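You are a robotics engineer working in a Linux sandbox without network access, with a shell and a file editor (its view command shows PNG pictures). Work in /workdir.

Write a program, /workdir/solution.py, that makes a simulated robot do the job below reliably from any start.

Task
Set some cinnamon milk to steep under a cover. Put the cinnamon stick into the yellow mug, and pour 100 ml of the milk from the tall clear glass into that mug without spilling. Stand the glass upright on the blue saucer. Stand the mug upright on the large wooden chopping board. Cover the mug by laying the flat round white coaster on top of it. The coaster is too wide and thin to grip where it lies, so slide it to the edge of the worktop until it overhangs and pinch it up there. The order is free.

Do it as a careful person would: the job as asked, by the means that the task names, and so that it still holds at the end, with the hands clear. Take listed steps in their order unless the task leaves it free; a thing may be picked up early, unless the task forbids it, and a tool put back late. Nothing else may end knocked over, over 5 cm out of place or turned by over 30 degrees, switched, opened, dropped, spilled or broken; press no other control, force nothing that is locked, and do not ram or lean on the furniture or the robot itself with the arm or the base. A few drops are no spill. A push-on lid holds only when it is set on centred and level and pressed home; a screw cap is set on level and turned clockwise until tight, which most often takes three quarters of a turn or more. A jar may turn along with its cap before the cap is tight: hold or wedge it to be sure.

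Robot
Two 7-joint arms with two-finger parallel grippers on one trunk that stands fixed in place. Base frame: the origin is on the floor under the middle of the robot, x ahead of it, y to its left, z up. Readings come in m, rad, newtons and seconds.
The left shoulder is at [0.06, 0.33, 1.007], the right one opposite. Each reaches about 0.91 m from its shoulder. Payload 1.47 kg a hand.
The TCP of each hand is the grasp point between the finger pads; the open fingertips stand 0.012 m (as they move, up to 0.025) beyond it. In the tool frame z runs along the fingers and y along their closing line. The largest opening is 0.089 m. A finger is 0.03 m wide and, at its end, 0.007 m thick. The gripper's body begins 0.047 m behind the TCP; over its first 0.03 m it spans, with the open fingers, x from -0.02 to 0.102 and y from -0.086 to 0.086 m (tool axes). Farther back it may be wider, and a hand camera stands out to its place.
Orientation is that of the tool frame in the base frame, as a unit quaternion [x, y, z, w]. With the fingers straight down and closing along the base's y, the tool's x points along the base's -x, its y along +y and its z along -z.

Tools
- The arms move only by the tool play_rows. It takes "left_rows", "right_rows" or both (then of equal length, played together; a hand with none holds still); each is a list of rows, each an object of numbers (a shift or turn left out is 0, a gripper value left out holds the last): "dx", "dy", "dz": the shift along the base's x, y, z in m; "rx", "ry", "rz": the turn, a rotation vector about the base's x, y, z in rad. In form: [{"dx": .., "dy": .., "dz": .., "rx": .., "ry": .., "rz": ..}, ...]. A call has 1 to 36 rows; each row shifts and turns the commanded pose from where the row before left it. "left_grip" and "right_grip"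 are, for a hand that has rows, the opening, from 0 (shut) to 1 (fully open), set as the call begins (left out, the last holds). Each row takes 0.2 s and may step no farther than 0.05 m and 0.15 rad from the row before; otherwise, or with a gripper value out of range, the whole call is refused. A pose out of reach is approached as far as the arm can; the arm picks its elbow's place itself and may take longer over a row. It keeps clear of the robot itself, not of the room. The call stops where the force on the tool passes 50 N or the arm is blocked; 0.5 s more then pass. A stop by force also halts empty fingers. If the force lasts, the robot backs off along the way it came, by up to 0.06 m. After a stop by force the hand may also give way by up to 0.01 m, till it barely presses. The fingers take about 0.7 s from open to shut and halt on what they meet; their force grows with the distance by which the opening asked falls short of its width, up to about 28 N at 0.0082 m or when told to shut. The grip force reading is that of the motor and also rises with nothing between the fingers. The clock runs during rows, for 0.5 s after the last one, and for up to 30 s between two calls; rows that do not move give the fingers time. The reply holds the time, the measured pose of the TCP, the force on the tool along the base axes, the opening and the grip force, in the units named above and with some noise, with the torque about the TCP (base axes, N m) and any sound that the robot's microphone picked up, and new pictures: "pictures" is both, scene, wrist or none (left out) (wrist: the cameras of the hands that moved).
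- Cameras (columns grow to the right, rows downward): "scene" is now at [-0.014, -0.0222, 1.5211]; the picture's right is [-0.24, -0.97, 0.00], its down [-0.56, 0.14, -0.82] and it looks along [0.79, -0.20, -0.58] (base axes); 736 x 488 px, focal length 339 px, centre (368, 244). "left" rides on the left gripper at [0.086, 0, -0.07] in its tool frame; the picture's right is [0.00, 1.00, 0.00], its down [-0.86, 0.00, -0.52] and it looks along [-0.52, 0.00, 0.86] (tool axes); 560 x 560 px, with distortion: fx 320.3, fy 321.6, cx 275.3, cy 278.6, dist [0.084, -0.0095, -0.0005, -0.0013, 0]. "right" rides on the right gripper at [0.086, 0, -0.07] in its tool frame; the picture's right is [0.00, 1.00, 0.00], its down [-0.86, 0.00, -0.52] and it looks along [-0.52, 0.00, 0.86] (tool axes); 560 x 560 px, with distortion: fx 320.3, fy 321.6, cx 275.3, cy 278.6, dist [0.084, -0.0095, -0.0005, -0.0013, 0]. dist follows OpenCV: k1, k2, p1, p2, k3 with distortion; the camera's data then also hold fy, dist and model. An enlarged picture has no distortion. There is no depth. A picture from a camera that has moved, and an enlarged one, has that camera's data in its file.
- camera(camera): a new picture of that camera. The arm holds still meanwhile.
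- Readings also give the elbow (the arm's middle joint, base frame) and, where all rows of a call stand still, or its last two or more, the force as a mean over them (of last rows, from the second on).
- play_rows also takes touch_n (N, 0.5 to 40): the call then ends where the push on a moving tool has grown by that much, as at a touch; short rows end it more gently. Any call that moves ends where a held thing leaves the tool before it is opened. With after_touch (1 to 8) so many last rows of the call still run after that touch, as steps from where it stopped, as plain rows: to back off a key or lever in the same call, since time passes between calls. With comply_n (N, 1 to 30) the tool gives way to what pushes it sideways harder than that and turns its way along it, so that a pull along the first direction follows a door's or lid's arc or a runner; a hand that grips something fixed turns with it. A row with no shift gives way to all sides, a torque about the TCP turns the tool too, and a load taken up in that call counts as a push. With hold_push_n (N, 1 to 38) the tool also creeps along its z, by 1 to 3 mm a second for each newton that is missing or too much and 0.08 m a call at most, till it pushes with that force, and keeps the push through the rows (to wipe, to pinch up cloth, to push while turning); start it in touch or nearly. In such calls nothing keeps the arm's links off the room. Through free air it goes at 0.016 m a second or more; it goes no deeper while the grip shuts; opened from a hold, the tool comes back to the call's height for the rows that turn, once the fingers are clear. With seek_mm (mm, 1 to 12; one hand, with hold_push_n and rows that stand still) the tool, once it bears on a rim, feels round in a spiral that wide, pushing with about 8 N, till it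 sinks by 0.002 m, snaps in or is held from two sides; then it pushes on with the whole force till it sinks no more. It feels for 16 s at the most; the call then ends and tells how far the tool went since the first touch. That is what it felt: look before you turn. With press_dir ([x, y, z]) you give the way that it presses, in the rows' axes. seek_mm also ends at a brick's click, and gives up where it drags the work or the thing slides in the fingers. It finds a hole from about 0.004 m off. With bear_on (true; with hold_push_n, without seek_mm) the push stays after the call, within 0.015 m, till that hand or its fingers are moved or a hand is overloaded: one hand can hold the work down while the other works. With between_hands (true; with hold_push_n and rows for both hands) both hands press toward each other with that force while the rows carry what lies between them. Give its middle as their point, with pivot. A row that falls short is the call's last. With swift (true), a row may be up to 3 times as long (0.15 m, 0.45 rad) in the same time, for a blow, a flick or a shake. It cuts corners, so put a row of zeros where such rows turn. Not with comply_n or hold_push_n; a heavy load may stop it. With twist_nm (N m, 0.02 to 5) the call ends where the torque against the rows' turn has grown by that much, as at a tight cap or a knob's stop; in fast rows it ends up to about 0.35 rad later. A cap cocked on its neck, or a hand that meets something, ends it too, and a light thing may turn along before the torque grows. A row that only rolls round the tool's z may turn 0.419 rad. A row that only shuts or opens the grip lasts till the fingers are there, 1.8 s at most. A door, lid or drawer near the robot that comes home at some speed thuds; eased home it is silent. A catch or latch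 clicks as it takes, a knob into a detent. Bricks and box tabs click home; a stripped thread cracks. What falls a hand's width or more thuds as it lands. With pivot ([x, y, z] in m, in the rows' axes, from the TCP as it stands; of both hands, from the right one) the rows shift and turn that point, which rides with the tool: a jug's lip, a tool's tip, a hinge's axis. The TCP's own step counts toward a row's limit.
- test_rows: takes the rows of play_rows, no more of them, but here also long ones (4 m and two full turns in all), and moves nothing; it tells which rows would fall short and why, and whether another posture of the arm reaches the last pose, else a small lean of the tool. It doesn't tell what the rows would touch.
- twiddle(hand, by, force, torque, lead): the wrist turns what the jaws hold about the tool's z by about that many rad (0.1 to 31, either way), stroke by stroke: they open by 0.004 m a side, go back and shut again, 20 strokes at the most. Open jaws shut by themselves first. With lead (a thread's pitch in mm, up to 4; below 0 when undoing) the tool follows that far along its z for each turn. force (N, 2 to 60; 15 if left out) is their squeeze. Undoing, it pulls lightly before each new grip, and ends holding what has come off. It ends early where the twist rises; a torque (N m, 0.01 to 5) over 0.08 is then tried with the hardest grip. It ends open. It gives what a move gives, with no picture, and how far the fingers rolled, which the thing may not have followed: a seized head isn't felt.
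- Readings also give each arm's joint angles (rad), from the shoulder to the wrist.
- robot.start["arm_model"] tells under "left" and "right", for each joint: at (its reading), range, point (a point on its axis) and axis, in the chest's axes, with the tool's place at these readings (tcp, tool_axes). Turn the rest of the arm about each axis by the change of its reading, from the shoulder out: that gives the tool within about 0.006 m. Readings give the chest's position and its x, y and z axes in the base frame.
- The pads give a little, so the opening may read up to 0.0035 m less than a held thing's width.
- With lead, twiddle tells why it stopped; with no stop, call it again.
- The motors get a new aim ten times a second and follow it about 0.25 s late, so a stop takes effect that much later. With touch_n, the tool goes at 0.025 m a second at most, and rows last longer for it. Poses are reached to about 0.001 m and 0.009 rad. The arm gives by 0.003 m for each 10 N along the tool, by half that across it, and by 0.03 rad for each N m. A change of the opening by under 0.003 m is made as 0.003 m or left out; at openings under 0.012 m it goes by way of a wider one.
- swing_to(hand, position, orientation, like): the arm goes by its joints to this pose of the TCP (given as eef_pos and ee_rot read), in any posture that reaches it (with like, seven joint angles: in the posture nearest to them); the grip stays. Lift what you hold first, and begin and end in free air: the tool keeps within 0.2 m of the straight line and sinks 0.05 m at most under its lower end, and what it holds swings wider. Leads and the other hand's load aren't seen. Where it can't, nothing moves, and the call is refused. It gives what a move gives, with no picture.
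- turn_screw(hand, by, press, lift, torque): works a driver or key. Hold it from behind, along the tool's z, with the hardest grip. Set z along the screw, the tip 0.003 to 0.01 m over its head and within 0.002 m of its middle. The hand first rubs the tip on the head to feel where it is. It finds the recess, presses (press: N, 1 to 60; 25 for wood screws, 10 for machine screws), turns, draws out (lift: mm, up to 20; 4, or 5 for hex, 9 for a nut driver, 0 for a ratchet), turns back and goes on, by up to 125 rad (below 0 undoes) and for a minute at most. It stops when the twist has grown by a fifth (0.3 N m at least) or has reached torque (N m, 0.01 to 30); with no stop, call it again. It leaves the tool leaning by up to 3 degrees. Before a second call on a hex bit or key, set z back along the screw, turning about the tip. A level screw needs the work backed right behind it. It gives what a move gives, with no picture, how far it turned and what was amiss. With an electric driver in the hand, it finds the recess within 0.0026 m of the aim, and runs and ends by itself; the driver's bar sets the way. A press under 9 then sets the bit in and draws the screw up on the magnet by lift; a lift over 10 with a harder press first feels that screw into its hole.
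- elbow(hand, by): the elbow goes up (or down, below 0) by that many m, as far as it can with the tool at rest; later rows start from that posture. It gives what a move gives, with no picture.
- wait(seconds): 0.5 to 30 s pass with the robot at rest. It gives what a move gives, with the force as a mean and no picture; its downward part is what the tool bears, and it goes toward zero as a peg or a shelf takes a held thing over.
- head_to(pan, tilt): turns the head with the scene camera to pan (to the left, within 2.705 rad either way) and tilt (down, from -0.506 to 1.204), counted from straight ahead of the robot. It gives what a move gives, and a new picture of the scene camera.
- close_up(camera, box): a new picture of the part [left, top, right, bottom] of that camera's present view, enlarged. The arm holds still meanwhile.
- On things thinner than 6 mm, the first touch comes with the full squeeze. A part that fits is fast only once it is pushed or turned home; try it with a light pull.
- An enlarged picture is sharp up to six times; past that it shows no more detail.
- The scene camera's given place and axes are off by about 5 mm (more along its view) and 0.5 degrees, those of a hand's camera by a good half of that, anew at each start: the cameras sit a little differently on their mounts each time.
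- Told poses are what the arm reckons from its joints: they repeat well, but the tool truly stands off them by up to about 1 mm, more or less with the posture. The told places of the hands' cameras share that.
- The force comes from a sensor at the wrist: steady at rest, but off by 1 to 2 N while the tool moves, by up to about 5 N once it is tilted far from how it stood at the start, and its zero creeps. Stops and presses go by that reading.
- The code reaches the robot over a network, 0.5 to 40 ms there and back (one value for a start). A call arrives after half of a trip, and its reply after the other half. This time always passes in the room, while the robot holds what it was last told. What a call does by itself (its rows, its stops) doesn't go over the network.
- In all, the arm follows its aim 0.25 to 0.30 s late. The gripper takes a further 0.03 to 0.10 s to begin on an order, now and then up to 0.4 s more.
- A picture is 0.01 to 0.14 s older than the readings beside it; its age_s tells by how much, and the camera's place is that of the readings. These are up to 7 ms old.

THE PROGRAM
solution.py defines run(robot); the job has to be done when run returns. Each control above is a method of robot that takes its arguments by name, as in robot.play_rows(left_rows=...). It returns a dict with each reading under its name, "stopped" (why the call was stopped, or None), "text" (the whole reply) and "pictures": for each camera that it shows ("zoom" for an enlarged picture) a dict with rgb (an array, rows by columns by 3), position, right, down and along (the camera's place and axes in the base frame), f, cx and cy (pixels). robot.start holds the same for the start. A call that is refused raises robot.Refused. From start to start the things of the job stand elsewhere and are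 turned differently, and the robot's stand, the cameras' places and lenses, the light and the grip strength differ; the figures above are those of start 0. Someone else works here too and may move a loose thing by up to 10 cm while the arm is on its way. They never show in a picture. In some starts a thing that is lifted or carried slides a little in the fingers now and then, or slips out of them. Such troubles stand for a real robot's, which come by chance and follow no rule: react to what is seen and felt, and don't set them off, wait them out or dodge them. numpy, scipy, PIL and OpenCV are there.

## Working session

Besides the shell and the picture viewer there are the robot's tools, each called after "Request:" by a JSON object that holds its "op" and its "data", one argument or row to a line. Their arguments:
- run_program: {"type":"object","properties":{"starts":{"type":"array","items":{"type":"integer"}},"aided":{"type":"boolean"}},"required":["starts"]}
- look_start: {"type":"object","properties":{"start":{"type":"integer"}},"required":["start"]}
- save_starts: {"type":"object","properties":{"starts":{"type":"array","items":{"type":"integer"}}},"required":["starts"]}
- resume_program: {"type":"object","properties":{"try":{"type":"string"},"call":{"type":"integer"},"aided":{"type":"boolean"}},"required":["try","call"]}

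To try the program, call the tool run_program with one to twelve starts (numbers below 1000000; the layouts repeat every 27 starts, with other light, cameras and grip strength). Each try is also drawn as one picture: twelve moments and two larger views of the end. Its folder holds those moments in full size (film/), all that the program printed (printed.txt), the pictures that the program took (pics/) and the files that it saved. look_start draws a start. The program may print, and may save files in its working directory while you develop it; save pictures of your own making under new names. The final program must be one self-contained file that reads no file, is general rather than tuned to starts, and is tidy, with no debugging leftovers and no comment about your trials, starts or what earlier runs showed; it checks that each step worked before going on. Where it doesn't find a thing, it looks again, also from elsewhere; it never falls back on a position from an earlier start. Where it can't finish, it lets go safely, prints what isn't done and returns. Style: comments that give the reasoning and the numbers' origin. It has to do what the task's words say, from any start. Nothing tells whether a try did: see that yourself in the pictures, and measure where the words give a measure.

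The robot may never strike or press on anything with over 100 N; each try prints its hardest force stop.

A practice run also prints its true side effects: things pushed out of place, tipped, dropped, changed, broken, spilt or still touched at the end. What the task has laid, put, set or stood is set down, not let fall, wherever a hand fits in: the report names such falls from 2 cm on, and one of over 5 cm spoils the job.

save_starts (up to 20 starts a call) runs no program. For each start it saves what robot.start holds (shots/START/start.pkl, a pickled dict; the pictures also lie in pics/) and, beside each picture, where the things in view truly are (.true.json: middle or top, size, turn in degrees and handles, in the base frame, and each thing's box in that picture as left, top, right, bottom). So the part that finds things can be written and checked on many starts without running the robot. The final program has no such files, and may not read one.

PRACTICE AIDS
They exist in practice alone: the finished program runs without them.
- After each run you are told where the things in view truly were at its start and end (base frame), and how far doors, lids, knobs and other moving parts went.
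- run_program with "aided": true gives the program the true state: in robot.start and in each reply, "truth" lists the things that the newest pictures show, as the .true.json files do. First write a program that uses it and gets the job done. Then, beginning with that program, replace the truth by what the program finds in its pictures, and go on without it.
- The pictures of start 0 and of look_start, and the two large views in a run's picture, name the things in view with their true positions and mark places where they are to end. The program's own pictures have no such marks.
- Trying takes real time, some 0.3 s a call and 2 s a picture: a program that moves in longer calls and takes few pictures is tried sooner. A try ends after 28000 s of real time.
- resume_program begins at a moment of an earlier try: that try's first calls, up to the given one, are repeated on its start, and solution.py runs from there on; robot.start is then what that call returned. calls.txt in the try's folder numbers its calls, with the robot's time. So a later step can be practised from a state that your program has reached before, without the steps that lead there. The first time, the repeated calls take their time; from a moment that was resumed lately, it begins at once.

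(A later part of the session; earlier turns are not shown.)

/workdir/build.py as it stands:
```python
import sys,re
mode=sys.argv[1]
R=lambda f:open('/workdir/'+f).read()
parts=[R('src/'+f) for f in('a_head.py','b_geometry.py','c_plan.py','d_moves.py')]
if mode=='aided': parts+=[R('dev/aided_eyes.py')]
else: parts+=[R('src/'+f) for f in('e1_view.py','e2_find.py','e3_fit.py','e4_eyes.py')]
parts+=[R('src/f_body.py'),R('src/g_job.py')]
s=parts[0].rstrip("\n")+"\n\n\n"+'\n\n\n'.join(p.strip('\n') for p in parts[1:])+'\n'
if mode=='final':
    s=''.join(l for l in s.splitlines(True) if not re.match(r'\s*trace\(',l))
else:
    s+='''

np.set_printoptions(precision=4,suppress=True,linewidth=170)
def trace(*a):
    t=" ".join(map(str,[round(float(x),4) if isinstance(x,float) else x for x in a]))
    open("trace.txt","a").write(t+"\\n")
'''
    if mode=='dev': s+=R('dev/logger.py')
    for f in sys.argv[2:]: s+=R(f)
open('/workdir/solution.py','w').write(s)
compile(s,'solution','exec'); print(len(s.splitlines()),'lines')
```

```bash
cd /workdir; sed -n 288,325p src/g_job.py; grep -n "UNSEEN\|def owed\|def poured\|DOSE" src/*.py; cat dev/t89.py; cat dev/t108.py
```

```text
    def tilt(self, hand, choice):
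        return np.arccos(min(1.0, (self.body.pose(hand)[1] @ choice["grip"].frame)[2, 2]))

    def tip(self, hand, choice, end, knee=MOST_TILT):
        """Turn the glass about its lip: 12 degrees a second, but 3.5 beyond a knee, where milk runs."""
        start = self.tilt(hand, choice)
        tilts = np.r_[np.arange(0.0, knee, 2.5 * DEG), np.arange(knee, MOST_TILT, 0.7 * DEG)]
        tilts = tilts[(tilts > min(start, end)) & (tilts < max(start, end))]
        # Going back is done twice as fast, which cuts the stream off cleanly.
        tilts = np.r_[tilts if end > start else tilts[::-2], end]
        self.body.move(hand, [self.moves.tipped(choice, tilt) for tilt in tilts], CAREFUL, eased=False)

    def pour(self, hand, choice):
        """Tip the glass until what is to stay in it stands level with its lip."""
        scene = self.scene
        # What is short can be added, but what is over cannot be taken back: aim 3 percent low.
        keep = max(scene.milk - 0.97 * scene.owed(), 0.0)
        knee, end = tilt_that_keeps(scene.milk) - 9 * DEG, tilt_that_keeps(keep)
        try:
            # A last look before any milk runs.
            self.tip(hand, choice, knee, knee)
            self.unshifted(hand, "glass", choice)
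            if self.moved(hand, "mug"):
                raise Trouble("the mug is no longer under the glass's lip")
            # A degree is 6 ml and the arm misses by up to half a degree; a short last move makes that up.
            self.tip(hand, choice, end - 1.5 * DEG, knee)
            trace("tilt", (end - 1.5 * DEG) / DEG, self.tilt(hand, choice) / DEG)
            self.tip(hand, choice, end, knee)
            self.body.call("wait", seconds=4.0)
            trace("tilt", end / DEG, self.tilt(hand, choice) / DEG, "keep", keep, "slant", choice["slant"] / DEG)
            scene.milk = keep - UNSEEN
            self.tip(hand, choice, knee, knee)
            self.regard(hand, "glass", choice)
        finally:
            # A glass that has slid is righted as it sits now, or its foot would come down on the board.
            if self.held:
                self.tip(hand, {**choice, "grip": self.held.choice["grip"]}, 0.0, knee)

src/a_head.py:21:DOSE = 100.0
src/a_head.py:22:UNSEEN = 2.0        # the gauge overrates a pour by so much; it misses the drops on the glass's wall
src/d_moves.py:95:    def owed(self):
src/d_moves.py:97:        return DOSE - max(self.filled - self.milk - UNSEEN, 0.0)
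src/d_moves.py:99:    def poured(self):
src/g_job.py:318:            scene.milk = keep - UNSEEN
src/g_job.py:579:            print(f"Done: {DOSE - self.scene.owed():.0f} ml of milk steep under the coaster.")
import re,glob,numpy as np
np.set_printoptions(precision=1,suppress=True,linewidth=170)
R=[]
for d in sorted(glob.glob('/workdir/runs/03[89]_start*')+glob.glob('/workdir/runs/0[4-9]*_start*')):
    try: t=open(d+'/trace.txt').read()
    except: continue
    ms=list(re.finditer(r'^tilt (\S+) (\S+) keep (\S+) slant (\S+)',t,re.M))
    for i,m in enumerate(ms):
        end,act,keep,slant=map(float,m.groups()); after=t[m.end():ms[i+1].start() if i+1<len(ms) else None]
        g=[float(a) for a,b in re.findall(r'^gauge (\S+) (\S+)',after,re.M) if float(b)>.48]
        g0=[float(a) for a,b in re.findall(r'^gauge (\S+) (\S+)',t[:m.start()],re.M) if float(b)>.48]
        s=re.search(r'seat glass \S+ \[(.*?)\] (\S+)',after); slid=np.linalg.norm(list(map(float,s.group(1).split())))
        if g: R.append((int(d.split('/')[-1][:3]),g0[-1]-keep,keep,keep-g[0],slid*1000,act-end))
R=np.array(R); ok=R[:,4]<1.3
for nm,k in (('first',R[:,1]>60),('topup big',(R[:,1]<60)&(R[:,1]>8)),('topup small',R[:,1]<=8)):
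    y=R[k&ok,3]; print(nm,len(y),y.mean().round(2),y.std().round(2),np.sort(y)); print('   slid',np.sort(R[k&~ok,3]))
for run in np.unique(R[:,0]):
    y=R[(R[:,0]==run)&ok&(R[:,1]>60),3]; print(run,len(y),y.mean().round(1),y.std().round(1))
k=ok&(R[:,1]>60); X=np.c_[np.ones(k.sum()),R[k,2]-60,R[k,5]]; c=np.linalg.lstsq(X,R[k,3],rcond=None)[0]; print(c.round(3).tolist(),(R[k,3]-X@c).std())
k=ok&(R[:,1]<60); X=np.c_[np.ones(k.sum()),R[k,2]-60,R[k,5]]; c=np.linalg.lstsq(X,R[k,3],rcond=None)[0]; print(c.round(3).tolist(),(R[k,3]-X@c).std())
# for unaided runs: the last steep look into the mug, and the last frame of the film
exec(open('vis.py').read()); import json
ims=[];labs=[]
for d in sorted(glob.glob('/workdir/runs/'+sys.argv[1]+'_start*')):
    st=int(d.split('start')[1]); sc,T=true_scene(st); B=T['board']; got=None
    for f in sorted(glob.glob(d+'/pics/*_left.png')+glob.glob(d+'/pics/*_right.png'),key=lambda f:-int(os.path.basename(f).split('_')[0])):
        p=json.load(open(f[:-3]+'json')); p['rgb']=cv2.imread(f)[...,::-1]; v=View(p)
        patch=Patch(B.foot,B.yaw,(0.24,0.2),0.0015); place,s=peak(mug_match(v,patch,TOP+BOARD_HEIGHT),patch)
        c=at_height(place,TOP+0.11); way=c-v.position
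        if s>0.55 and -way[2]/np.linalg.norm(way)>0.6:
            u=v.project(c[None])[0]; r=int(0.07*320/np.linalg.norm(way)); im=np.pad(p['rgb'],((200,200),(200,200),(0,0)))
            got=im[int(u[1])+200-r:int(u[1])+200+r,int(u[0])+200-r:int(u[0])+200+r]; break
    ims.append(got if got is not None else np.zeros((10,10,3))); labs.append('%d %s'%(st,os.path.basename(f)))
    last=cv2.imread(d+'/film.png')[690:950,150:620,::-1]; ims.append(cv2.resize(last,(330,190))); labs.append('')
sheet(ims,6,190,labels=labs)
```

```bash
cd /workdir; cat src/e4_eyes.py; ls runs | tail -30
```

```text
# ---------------------------------------------------------------------------------------------
# Looking
# ---------------------------------------------------------------------------------------------

# "doubt" is how far off the place that was seen may be.
Sighting = namedtuple("Sighting", "thing score doubt")


class Eyes:
    """Takes pictures and keeps the scene up to date with them."""

    def __init__(self, body):
        self.body, self.mounts, self.doubts = body, {}, {}
        self.shifts = {hand: (0.0, np.zeros(3)) for hand in HANDS}     # best fit so far, its shift
        self.gains = {camera: (0, np.ones(3)) for camera in (*HANDS, "scene")}     # likewise
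        pictures = body.readings["pictures"]
        for hand in HANDS:
            place, frame = body.pose(hand)
            self.mounts[hand] = {axis: pictures[hand][axis] @ frame for axis in ("right", "down", "along")}
            self.mounts[hand]["position"] = (pictures[hand]["position"] - place) @ frame
        self.scene = self.find_worktop(pictures["scene"])

    def find_worktop(self, picture):
        """The head sees the worktop's white front face, so the outline is that face's lower edge."""
        for pan in (0.0, 0.7, -0.7, None):
            facing, edge, length = front_edge(View(picture), TOP - TOP_THICKNESS,
                                              Patch((0.5, 0.0), 0.0, (0.5, 0.9), 0.005),
                                              np.arange(-70, 71) * DEG)
            trace("edge", facing / DEG, edge, length)
            if length > 0.3:
                return Scene(facing, edge)
            if pan is not None:
                picture = self.body.call("head_to", pan=pan, tilt=0.8)["pictures"]["scene"]
        raise Trouble("the worktop's edge is not to be seen")

    # ----- taking pictures -----

    def calibrated(self, hand):
        return self.shifts[hand][0] > 0.5

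    def balance(self, camera, views):
        """Take a camera's colour cast out of its views, going by the one that showed most worktop yet."""
        scene = self.scene
        patch = Patch(scene.spot(scene.middle, 0.2), scene.facing, (0.18, TOP_WIDTH / 2), 0.02)
        found = [colour_gains(view, patch, ~scene.on_board(patch.points, -0.02)) for view in views]
        self.gains[camera] = max(self.gains[camera], *found, key=lambda pair: pair[0])
        for view in views:
            view.balance(self.gains[camera][1])

    def hand_views(self, hand):
        """A new picture of a hand's camera, as views in the base's frame and in the tool's."""
        picture, width = self.body.picture(hand), self.body.width(hand)
        mounted = {**picture, **self.mounts[hand]}
        # The camera's told place strays from the tool's by 0.003, and it is the tool that has to
        # meet the things, so the camera is placed by its mount on the tool.
        place, frame = self.body.pose(hand)
        picture = {**picture, **{key: frame @ vector for key, vector in self.mounts[hand].items()}}
        picture["position"] += place
        if width > OPEN - 0.002 and self.shifts[hand][0] < 0.7:
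            shift, fit = camera_shift(View(mounted))
            trace("shift", hand, shift, fit)
            if fit > max(self.shifts[hand][0], 0.4):
                self.shifts[hand] = fit, shift
        view, near = View(picture, self.shifts[hand][1]), View(mounted, self.shifts[hand][1])
        # The gripper's white body, which begins 0.047 behind the TCP, fills the bottom of the picture.
        near.clear[int(near.project(np.array([0.03, 0.0, -0.045]))[1]):] = 0
        view.clear = near.clear.copy()
        for side in (-1, 1):
            view.clear *= 1 - near.silhouette(np.array(
                [(x, side * (width / 2 + out), fingertip(width) + z) for x in (-0.017, 0.017)
                 for out, z in ((0.0, 0.001), (0.008, 0.001), (0.0, -0.07), (0.035, -0.07))]))
        view.error = (0.001 if self.calibrated(hand) else 0.005), 0.006
        self.balance(hand, [view])
        near.rgb = view.rgb
        return view, near

    def face(self, point):
        """Turn the head to a point of the worktop, and return its picture."""
        way = at_height(point, TOP) - HEAD
        tilt = min(np.arctan2(-way[2], flat(way)), 1.2)
        return self.body.call("head_to", pan=bearing(way), tilt=tilt)["pictures"]["scene"]

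    def head_views(self, patch):
        """The head's picture toward a patch of the worktop, whole and enlarged."""
        whole = View(self.face(patch.middle))
        # In the whole picture the robot's white arms would pass for the worktop.
        for hand, arm in self.body.arms.items():
            place, _, points, axes = arm.forward(self.body.joints(hand)[None])
            centres, radii = arm_spheres(arm, points, axes)
            chain = np.vstack([points[0, :6], place])
            whole.hide(spheres(centres[0, 3:], radii[3:] + 0.01))
            whole.hide(spheres(np.linspace(chain[:-1], chain[1:], 5), 0.07))
        pixels = whole.project(patch.points[::5, ::5] + UP * (TOP + 0.04)).reshape(-1, 2)
        box = np.clip([pixels.min(0), pixels.max(0)], 0, whole.rgb.shape[1::-1]).astype(int)
        enlarged = self.body.call("close_up", camera="scene", box=box.ravel().tolist())["pictures"]["zoom"]
        return whole, View(enlarged)

    # ----- reading them -----

    def handicap(self, view, name, patch, z):
        """What is taken off a thing's score in each cell of a patch, if it is to rest at a height."""
        scene = self.scene
        # Nothing rests with its middle before the edge, or could be reached 0.52 behind it.
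        ruled_out = np.abs(patch.points @ scene.inward - scene.edge - 0.255) > 0.265
        ruled_out |= ~scene.within_ends(patch.points, -0.02) | (scene.ground(name, patch.points) != z)
        # The mouth of the mug or the glass passes for a wider ring that lies further down.
        for other in ("mug", "glass"):
            if name in ("coaster", "glass") and name != other and scene.knows(other) and z < TOP + 0.05:
                ray = scene.things[other].foot + UP * FINDERS[other].height - view.position
                ghost = view.position + ray * (z + FINDERS[name].height - view.position[2]) / ray[2]
                ruled_out |= flat(patch.points - ghost) < 0.02
        if name not in scene.things:
            return 1.0 * ruled_out
        # A covered mug shows no rim, but its yellow beside the white coaster scores up to 0.5 as one.
        if name == "mug" and scene.covered():
            ruled_out = ruled_out + 0.25
        return ruled_out + 0.08 * ramp(flat(patch.points - scene.things[name].foot), 0, 0.1)

    def sight(self, view, name, middle, half_sizes, finder=None):
        """The best candidate for a thing on a patch of the worktop, or None if there is none to believe."""
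        scene, finder = self.scene, finder or FINDERS[name]
        patch, known = Patch(middle, scene.facing, half_sizes, finder.cell), scene.things.get(name)
        (place, yaw, score), z = max(
            ((finder.find(view, patch, z, self.handicap(view, name, patch, z), known and known.yaw), z)
             for z in np.unique(scene.ground(name, patch.points))), key=lambda found: found[0][2])
        way = at_height(place, z + finder.height) - view.position
        distance = np.linalg.norm(way)
        doubt = (view.error[0] + view.error[1] * distance) * distance / max(-way[2], 1e-3)
        trace("  sight", name, score, doubt, place, z)
        if score < finder.least:
            return None
        unmoved = known and flat(place - known.foot) < finder.slack
        return Sighting(known if unmoved else Thing(at_height(place, z), yaw), score, doubt)

    def sight_near(self, view, name, finder=None):
        """Someone may have moved a thing by 0.10 since it was last seen."""
        reach = 0.11 + (0.25 if name == "board" else 0.08)
        return self.sight(view, name, self.scene.things[name].foot, (reach, reach), finder)

    def adopt(self, name, sighting):
        """Take a sighting over, unless it only agrees with a much sharper one. Returns the change."""
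        known, doubt = self.scene.things.get(name), self.doubts.get(name, 1.0)
        change = flat(sighting.thing.foot - known.foot) if known else 1.0
        self.scene.missing.discard(name)
        if sighting.doubt > 1.5 * doubt and change < 1.5 * (sighting.doubt + doubt):
            return 0.0
        self.scene.things[name], self.doubts[name] = sighting.thing, sighting.doubt
        return change

    def expect(self, name, thing):
        """Note where the robot itself has put a thing, until a look tells better."""
        self.scene.things[name], self.doubts[name] = thing, 0.01

    def take_in(self, view, names, anywhere=()):
        """Update the things that clearly show in a hand's view, and return their names.

        Those listed as "anywhere" are looked for all over the view, the others near their places.
        """
        scene, seen = self.scene, set()
        for name in names:
            if name in anywhere:
                aim = view.position + view.axes[2] * (TOP - view.position[2]) / view.axes[2, 2]
                sighting = self.sight(view, name, aim + scene.inward * (0.24 - scene.depth(aim)),
                                      (0.45, 0.6) if name == "board" else (0.33, 0.4))
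            elif view.shows(view.project(scene.things[name].foot[None] + UP * FINDERS[name].height)):
                sighting = self.sight_near(view, name)
            else:
                continue
            excess = sighting.score - FINDERS[name].least if sighting else 0.0
            if excess < 0.08 or sighting.doubt > 0.02:
                continue
            if name == "board" and corners_in(view, sighting.thing) < 3:
                continue
            # A thing that is partly hidden scores less, and its place may be off by 0.017.
            self.adopt(name, sighting._replace(doubt=sighting.doubt + 0.012 * ramp(excess, 0.4, 0.15)))
            seen.add(name)
        if "mug" in seen and stick_shows_in(view, scene.things["mug"].foot):
            scene.spice()
            seen.add("stick")
        if "coaster" in seen and scene.covered():
            seen |= {"mug"}
        return seen

    def refine_edge(self, view, near):
        """From over the worktop, its outline is the top's own edge, and sharper than the head saw it."""
        scene = self.scene
        if scene.depth(view.position) > 0.02:
            patch = Patch(near - scene.inward * scene.depth(near), scene.facing, (0.03, 0.22), 0.002)
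            _, edge, length = front_edge(view, TOP, patch, [scene.facing])
            trace("  edge", edge, length)
            if length > 0.06:
                scene.edge = edge

    # ----- what the job asks for -----

    def survey(self):
        """Look along the whole worktop with the head. Returns the names of the things that are seen."""
        scene, seen = self.scene, set()
        tiles = [scene.spot(along, 0.22) for along in (-0.6, -0.2, 0.2, 0.6)]
        views = [self.head_views(Patch(tile, scene.facing, (0.28, 0.29), 0.01)) for tile in tiles]
        scene.middle = worktop_middle([whole for whole, _ in views],
                                      Patch(scene.spot(0.0, 0.0), scene.facing, (0.045, 1.2), 0.01))
        trace("middle", scene.middle)
        self.balance("scene", [view for pair in views for view in pair])
        trace("gains", self.gains["scene"])
        for name in FINDERS:
            sightings = [self.sight(whole, name, scene.spot(scene.middle, 0.25), (0.3, TOP_WIDTH / 2))
                         if name == "board" else self.sight(enlarged, name, tile, (0.3, 0.3))
                         for tile, (whole, enlarged) in zip(tiles, views)]
            if any(sightings) and not (name == "stick" and scene.spiced):
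                self.adopt(name, max(filter(None, sightings), key=lambda sighting: sighting.score))
                seen.add(name)
        self.face(scene.spot(scene.middle, 0.2))
        return seen

    def look_round(self, hand, wanted=()):
        """Take in all that an empty hand's camera shows; the wanted things may be anywhere."""
        names = [name for name in FINDERS if name in wanted or name in self.scene.things]
        return self.take_in(self.hand_views(hand)[0], names, wanted)

    def hide_held(self, view, near, hand, name, grip):
        """Leave out what is behind the held mug or the milk, and trust less what is behind glass."""
        def behind(radius, heights):
            ring = circle(radius, 0.0, 16)
            hull = np.vstack([ring, ring + np.outer(np.broadcast_to(heights, 16), UP)])
            return near.silhouette(hull @ grip.frame.T + grip.foot)

        if name == "mug":
            view.clear *= 1 - behind(MUG_RADIUS, MUG_HEIGHT)
        elif name == "glass":
            # The milk stays level as the glass tips; 0.008 allows for 20 ml more than is reckoned.
            up = (self.body.pose(hand)[1] @ grip.frame)[2]
            levels = level_of(self.scene.milk) + 0.008 - circle(GLASS_BORE[0], 0.0, 16) @ up / up[2]
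            view.clear *= 1 - behind(GLASS_BORE[1], np.clip(levels, 0.0, GLASS_HEIGHT))
            view.clear *= 1 - 0.3 * behind(GLASS_RADIUS + 0.001, GLASS_HEIGHT)

    def look_at(self, hand, name, held=None):
        """Look for a thing near its place, with the head if the hand's camera does not show it.

        Returns by how much its place has changed, or None if neither camera shows it. "held" is
        the name of what the hand holds and the grip on it.
        """
        scene, finder = self.scene, PAST_HELD.get((held and held[0], name), FINDERS[name])
        view, near = self.hand_views(hand)
        if held:
            self.hide_held(view, near, hand, *held)
        elif name == "coaster" and view.axes[2, 2] > -0.5:
            finder = GRAZED_COASTER
        sighting = self.sight_near(view, name, finder)
        if not sighting:
            foot, reach = scene.things[name].foot, 0.36 if name == "board" else 0.19
            _, enlarged = self.head_views(Patch(foot, 0.0, (reach, reach), 0.01))
            self.balance("scene", [enlarged])
            sighting = self.sight_near(enlarged, name)
        change = sighting and self.adopt(name, sighting)
        if name == "coaster":
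            self.refine_edge(view, scene.things[name].foot)
        if not held:
            self.take_in(view, [other for other in FINDERS if other != name and other in scene.things])
            if name == "mug" and stick_shows_in(view, scene.things["mug"].foot):
                scene.spice()
        return change

    def gauge(self, hand):
        """Measure the milk in the glass that stands before a hand. Returns whether it showed."""
        scene = self.scene
        volume, match = milk_in_glass(self.hand_views(hand)[0], scene.things["glass"].foot)
        trace("gauge", volume, match)
        # The milk's edge matches by 0.55 or more, other lines in the glass by 0.45 at most.
        if match > 0.48:
            scene.filled, scene.milk = scene.filled or volume, volume
        return match > 0.48

    def seat(self, hand, name, grip):
        """How a held vessel sits in the fingers, or None if its rim does not show."""
        seated, share = seat_in_fingers(self.hand_views(hand)[1], name, grip)
        trace("  seat", name, share, (seated.foot - grip.foot) @ grip.frame, turn_between(grip.frame, seated.frame)[1] / DEG)
        return seated if share > 0.3 else None
049_start1020
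049_start1021
049_start1022
049_start1023
050_start1024
050_start1025
050_start1026
050_start1027
050_start1028
050_start1029
050_start1030
050_start1031
050_start1032
050_start1033
050_start1034
050_start1035
051_start1036
051_start1037
051_start1038
051_start1039
051_start1040
051_start1041
051_start1042
051_start1043
051_start1044
051_start1045
051_start1046
051_start1047
052_start1037
052_start1041
```

```bash
cd /workdir; diff -r src dev/src_049; python build.py final; grep -c "trace" solution.py; wc -l solution.py; python -m pyflakes solution.py 2>&1 | head; python -c "import ast;ast.parse(open('solution.py').read());print('ok')"; diff solution.py dev/solution_049_final.py; cd dev; export OMP_NUM_THREADS=1; python t108.py 051
```

```text
diff -r src/e4_eyes.py dev/src_049/e4_eyes.py
114,116d113
<         # A covered mug shows no rim, but its yellow beside the white coaster scores up to 0.5 as one.
<         if name == "mug" and scene.covered():
<             ruled_out = ruled_out + 0.25
2435 lines
0
2435 solution.py
python3.13: No module named pyflakes
ok
1598,1600d1597
<         # A covered mug shows no rim, but its yellow beside the white coaster scores up to 0.5 as one.
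<         if name == "mug" and scene.covered():
<             ruled_out = ruled_out + 0.25
```

View /workdir/v/a.png

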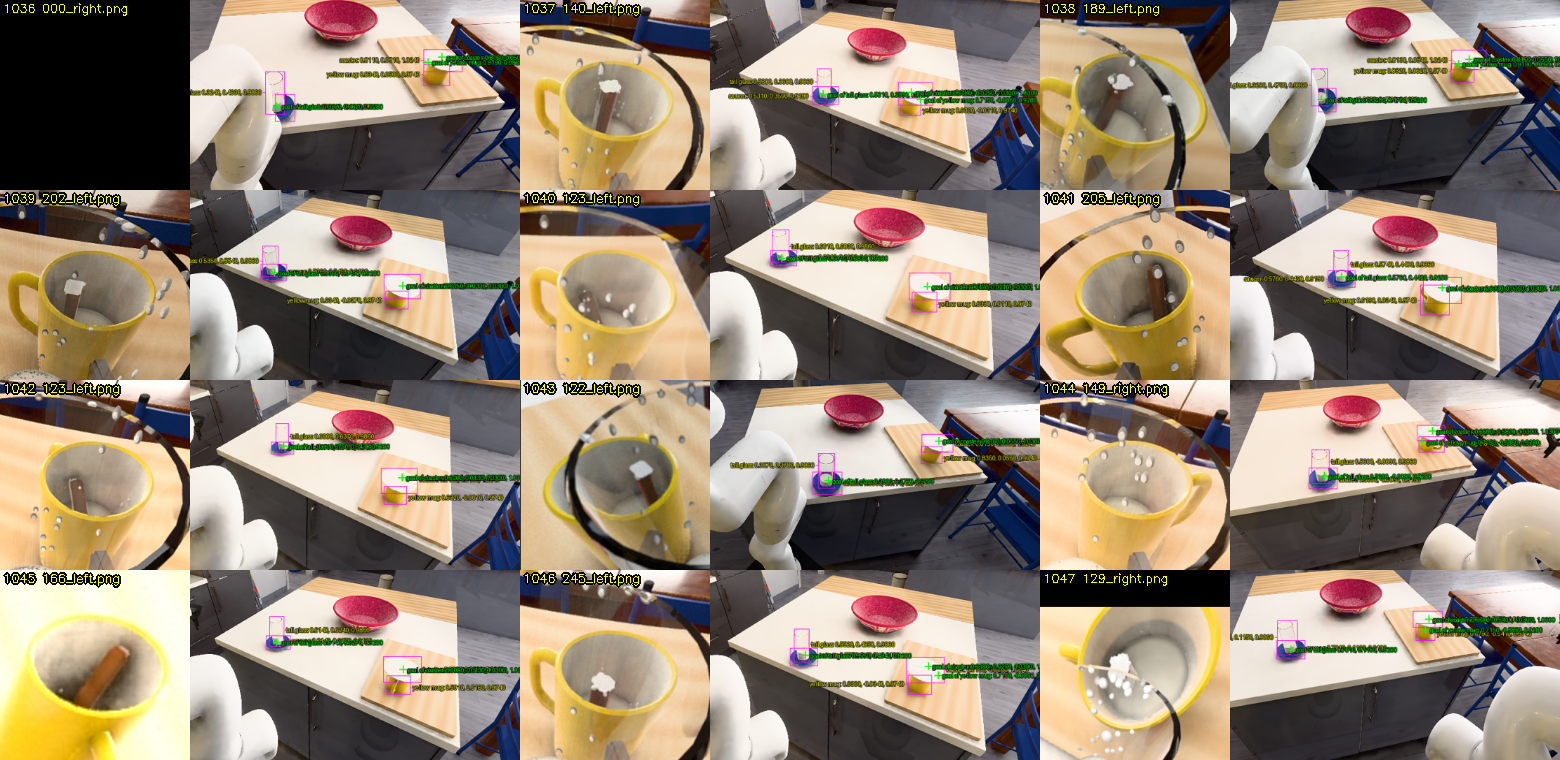

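```bash
cd /workdir/runs; for s in 1036 1044; do echo == $s; ls 051_start$s; cat 051_start$s/printed.txt; ls 051_start$s/pics/*.png | xargs -n1 basename | tr '\n' ' '; echo; done; cat ../dev/t80.py
```

```text
== 1036
calls.txt
film
film.png
pics
printed.txt
solution.py
Done: 98 ml of milk steep under the coaster.
000_left.png 000_right.png 000_scene.png 007_scene.png 008_zoom.png 009_scene.png 010_zoom.png 011_scene.png 012_zoom.png 013_scene.png 014_zoom.png 015_scene.png 018_left.png 024_right.png 028_right.png 032_right.png 037_left.png 041_left.png 047_left.png 050_left.png 052_left.png 059_left.png 061_left.png 067_left.png 068_left.png 075_left.png 080_left.png 083_left.png 092_left.png 098_left.png 105_left.png 108_left.png 109_left.png 115_left.png 117_left.png 124_left.png 125_left.png 127_left.png 128_left.png 134_left.png 137_left.png 143_left.png 146_left.png 147_left.png 153_left.png 154_left.png 160_left.png 162_left.png 170_left.png 174_left.png 177_left.png 184_left.png 193_scene.png 194_zoom.png 195_scene.png 196_zoom.png 197_scene.png 198_zoom.png 199_scene.png 200_zoom.png 201_scene.png 204_right.png 207_right.png 210_right.png 216_left.png 219_left.png 
== 1044
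calls.txt
film
film.png
pics
printed.txt
solution.py
Trouble: the right arm has no clear way on from where it is.
Done: 97 ml of milk steep under the coaster.
000_left.png 000_right.png 000_scene.png 006_scene.png 007_zoom.png 008_scene.png 009_zoom.png 010_scene.png 011_zoom.png 012_scene.png 013_zoom.png 014_scene.png 017_left.png 021_left.png 026_right.png 034_right.png 037_right.png 043_scene.png 044_zoom.png 045_scene.png 046_zoom.png 047_scene.png 048_zoom.png 049_scene.png 050_zoom.png 051_scene.png 054_right.png 059_left.png 064_right.png 068_right.png 071_right.png 077_right.png 079_right.png 084_right.png 085_right.png 092_right.png 097_right.png 099_right.png 109_right.png 115_right.png 121_right.png 123_right.png 124_right.png 130_right.png 132_right.png 136_right.png 137_right.png 140_right.png 141_right.png 147_right.png 149_right.png 155_right.png 158_right.png 159_right.png 165_right.png 166_right.png 172_right.png 174_right.png 182_right.png 186_right.png 188_right.png 196_right.png 205_scene.png 206_zoom.png 207_scene.png 208_zoom.png 209_scene.png 210_zoom.png 211_scene.png 212_zoom.png 213_scene.png 216_right.png 220_left.png 223_left.png 227_left.png 231_right.png 235_left.png 240_right.png 243_right.png 247_right.png 
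import sys,cv2,numpy as np,glob,os
# usage: t80.py cols run:idx ...  (idx = index into sorted hand pictures list, or name)
ims=[]
for a in sys.argv[2:]:
    r,n=a.split(':'); r=r.replace('_','_start')
    f=glob.glob(f'/workdir/runs/{r}/pics/{n}*.png')[0]
    im=cv2.imread(f); im=cv2.resize(im,(400,int(400*im.shape[0]/im.shape[1])))
    c=np.zeros((400,400,3),np.uint8); c[:min(400,im.shape[0])]=im[:400]
    cv2.putText(c,r[9:]+' '+os.path.basename(f),(5,18),0,0.55,(0,0,255),2); ims.append(c)
k=int(sys.argv[1]); 
while len(ims)%k: ims.append(np.zeros((400,400,3),np.uint8))
cv2.imwrite('/workdir/v/a.png',np.vstack([np.hstack(ims[i:i+k]) for i in range(0,len(ims),k)]))
```

```bash
cd /workdir/dev; python t80.py 4 051_1036:061 051_1036:067 051_1036:068 051_1036:075 051_1044:077 051_1044:079 051_1044:084 051_1044:085 051_1044:092 051_1044:097 051_1044:099 051_1044:109
```

```text
(no output)
```

View /workdir/v/a.png

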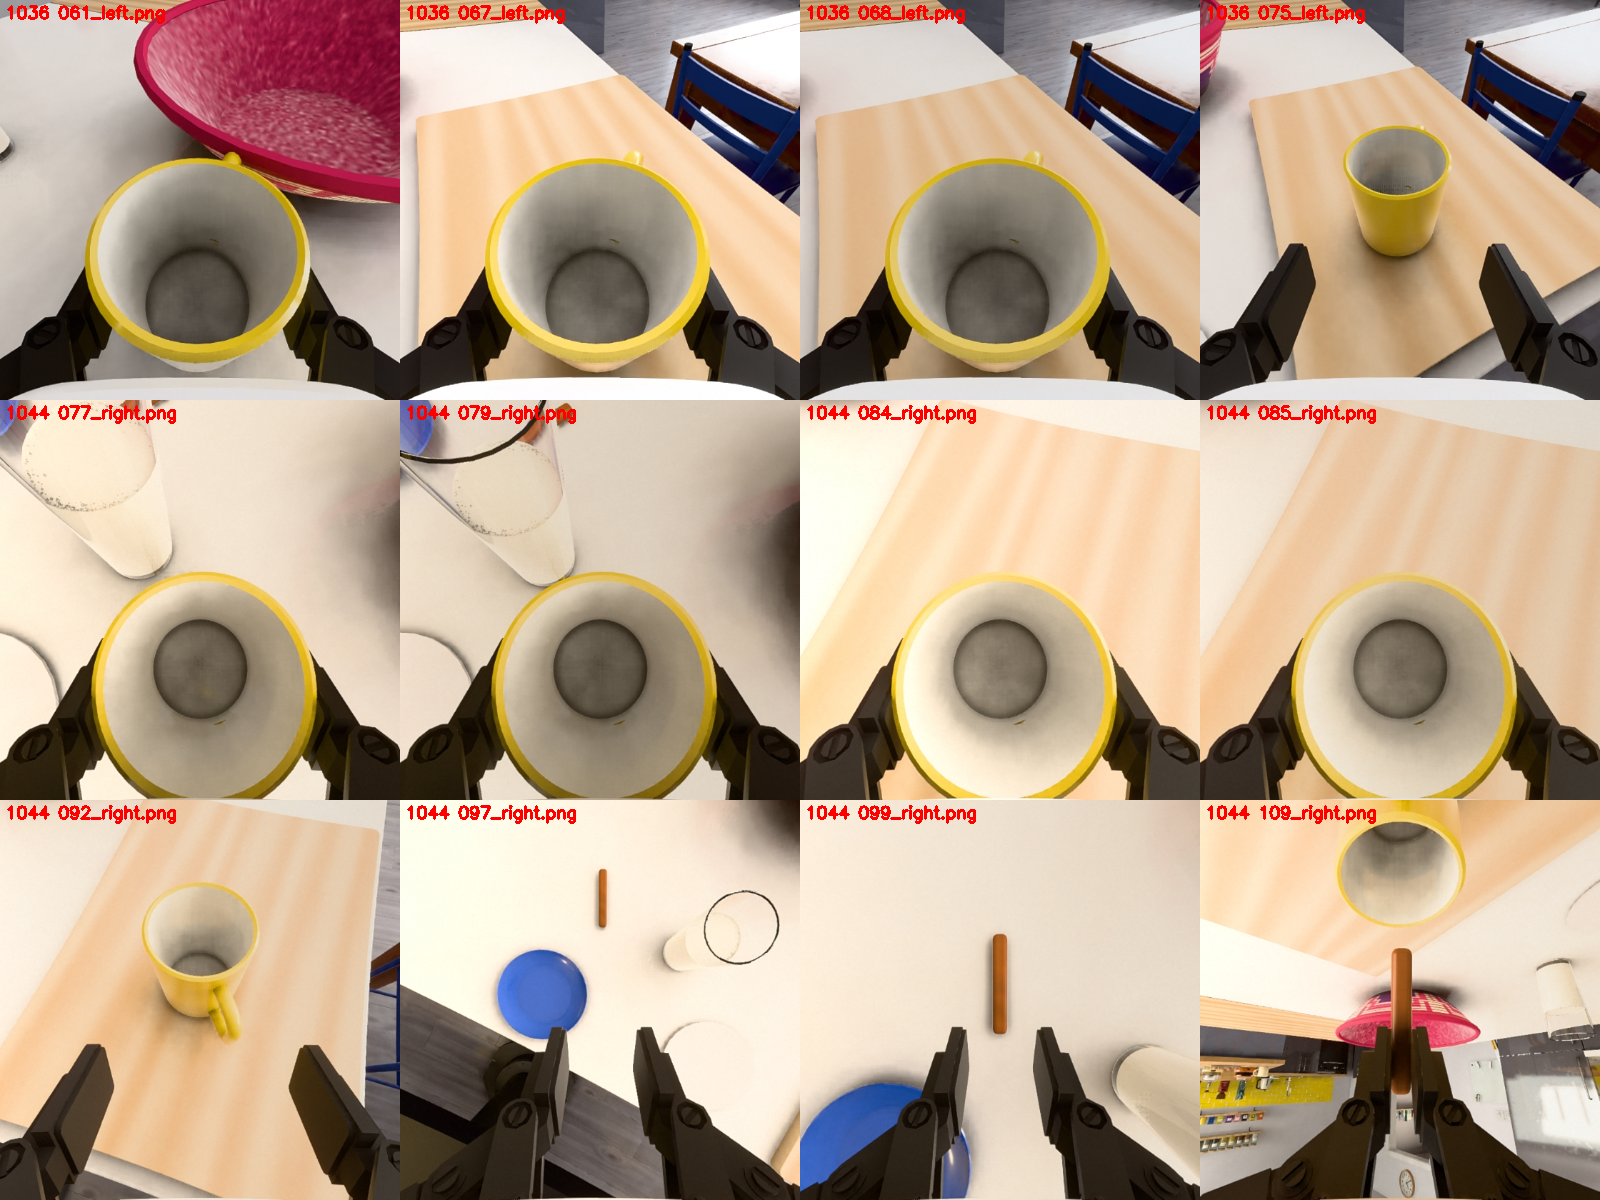

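```bash
cd /workdir/dev; python t80.py 4 051_1036:092 051_1036:098 051_1036:124 051_1036:125 051_1044:115 051_1044:121 051_1044:137 051_1044:141
```

```text
(no output)
```

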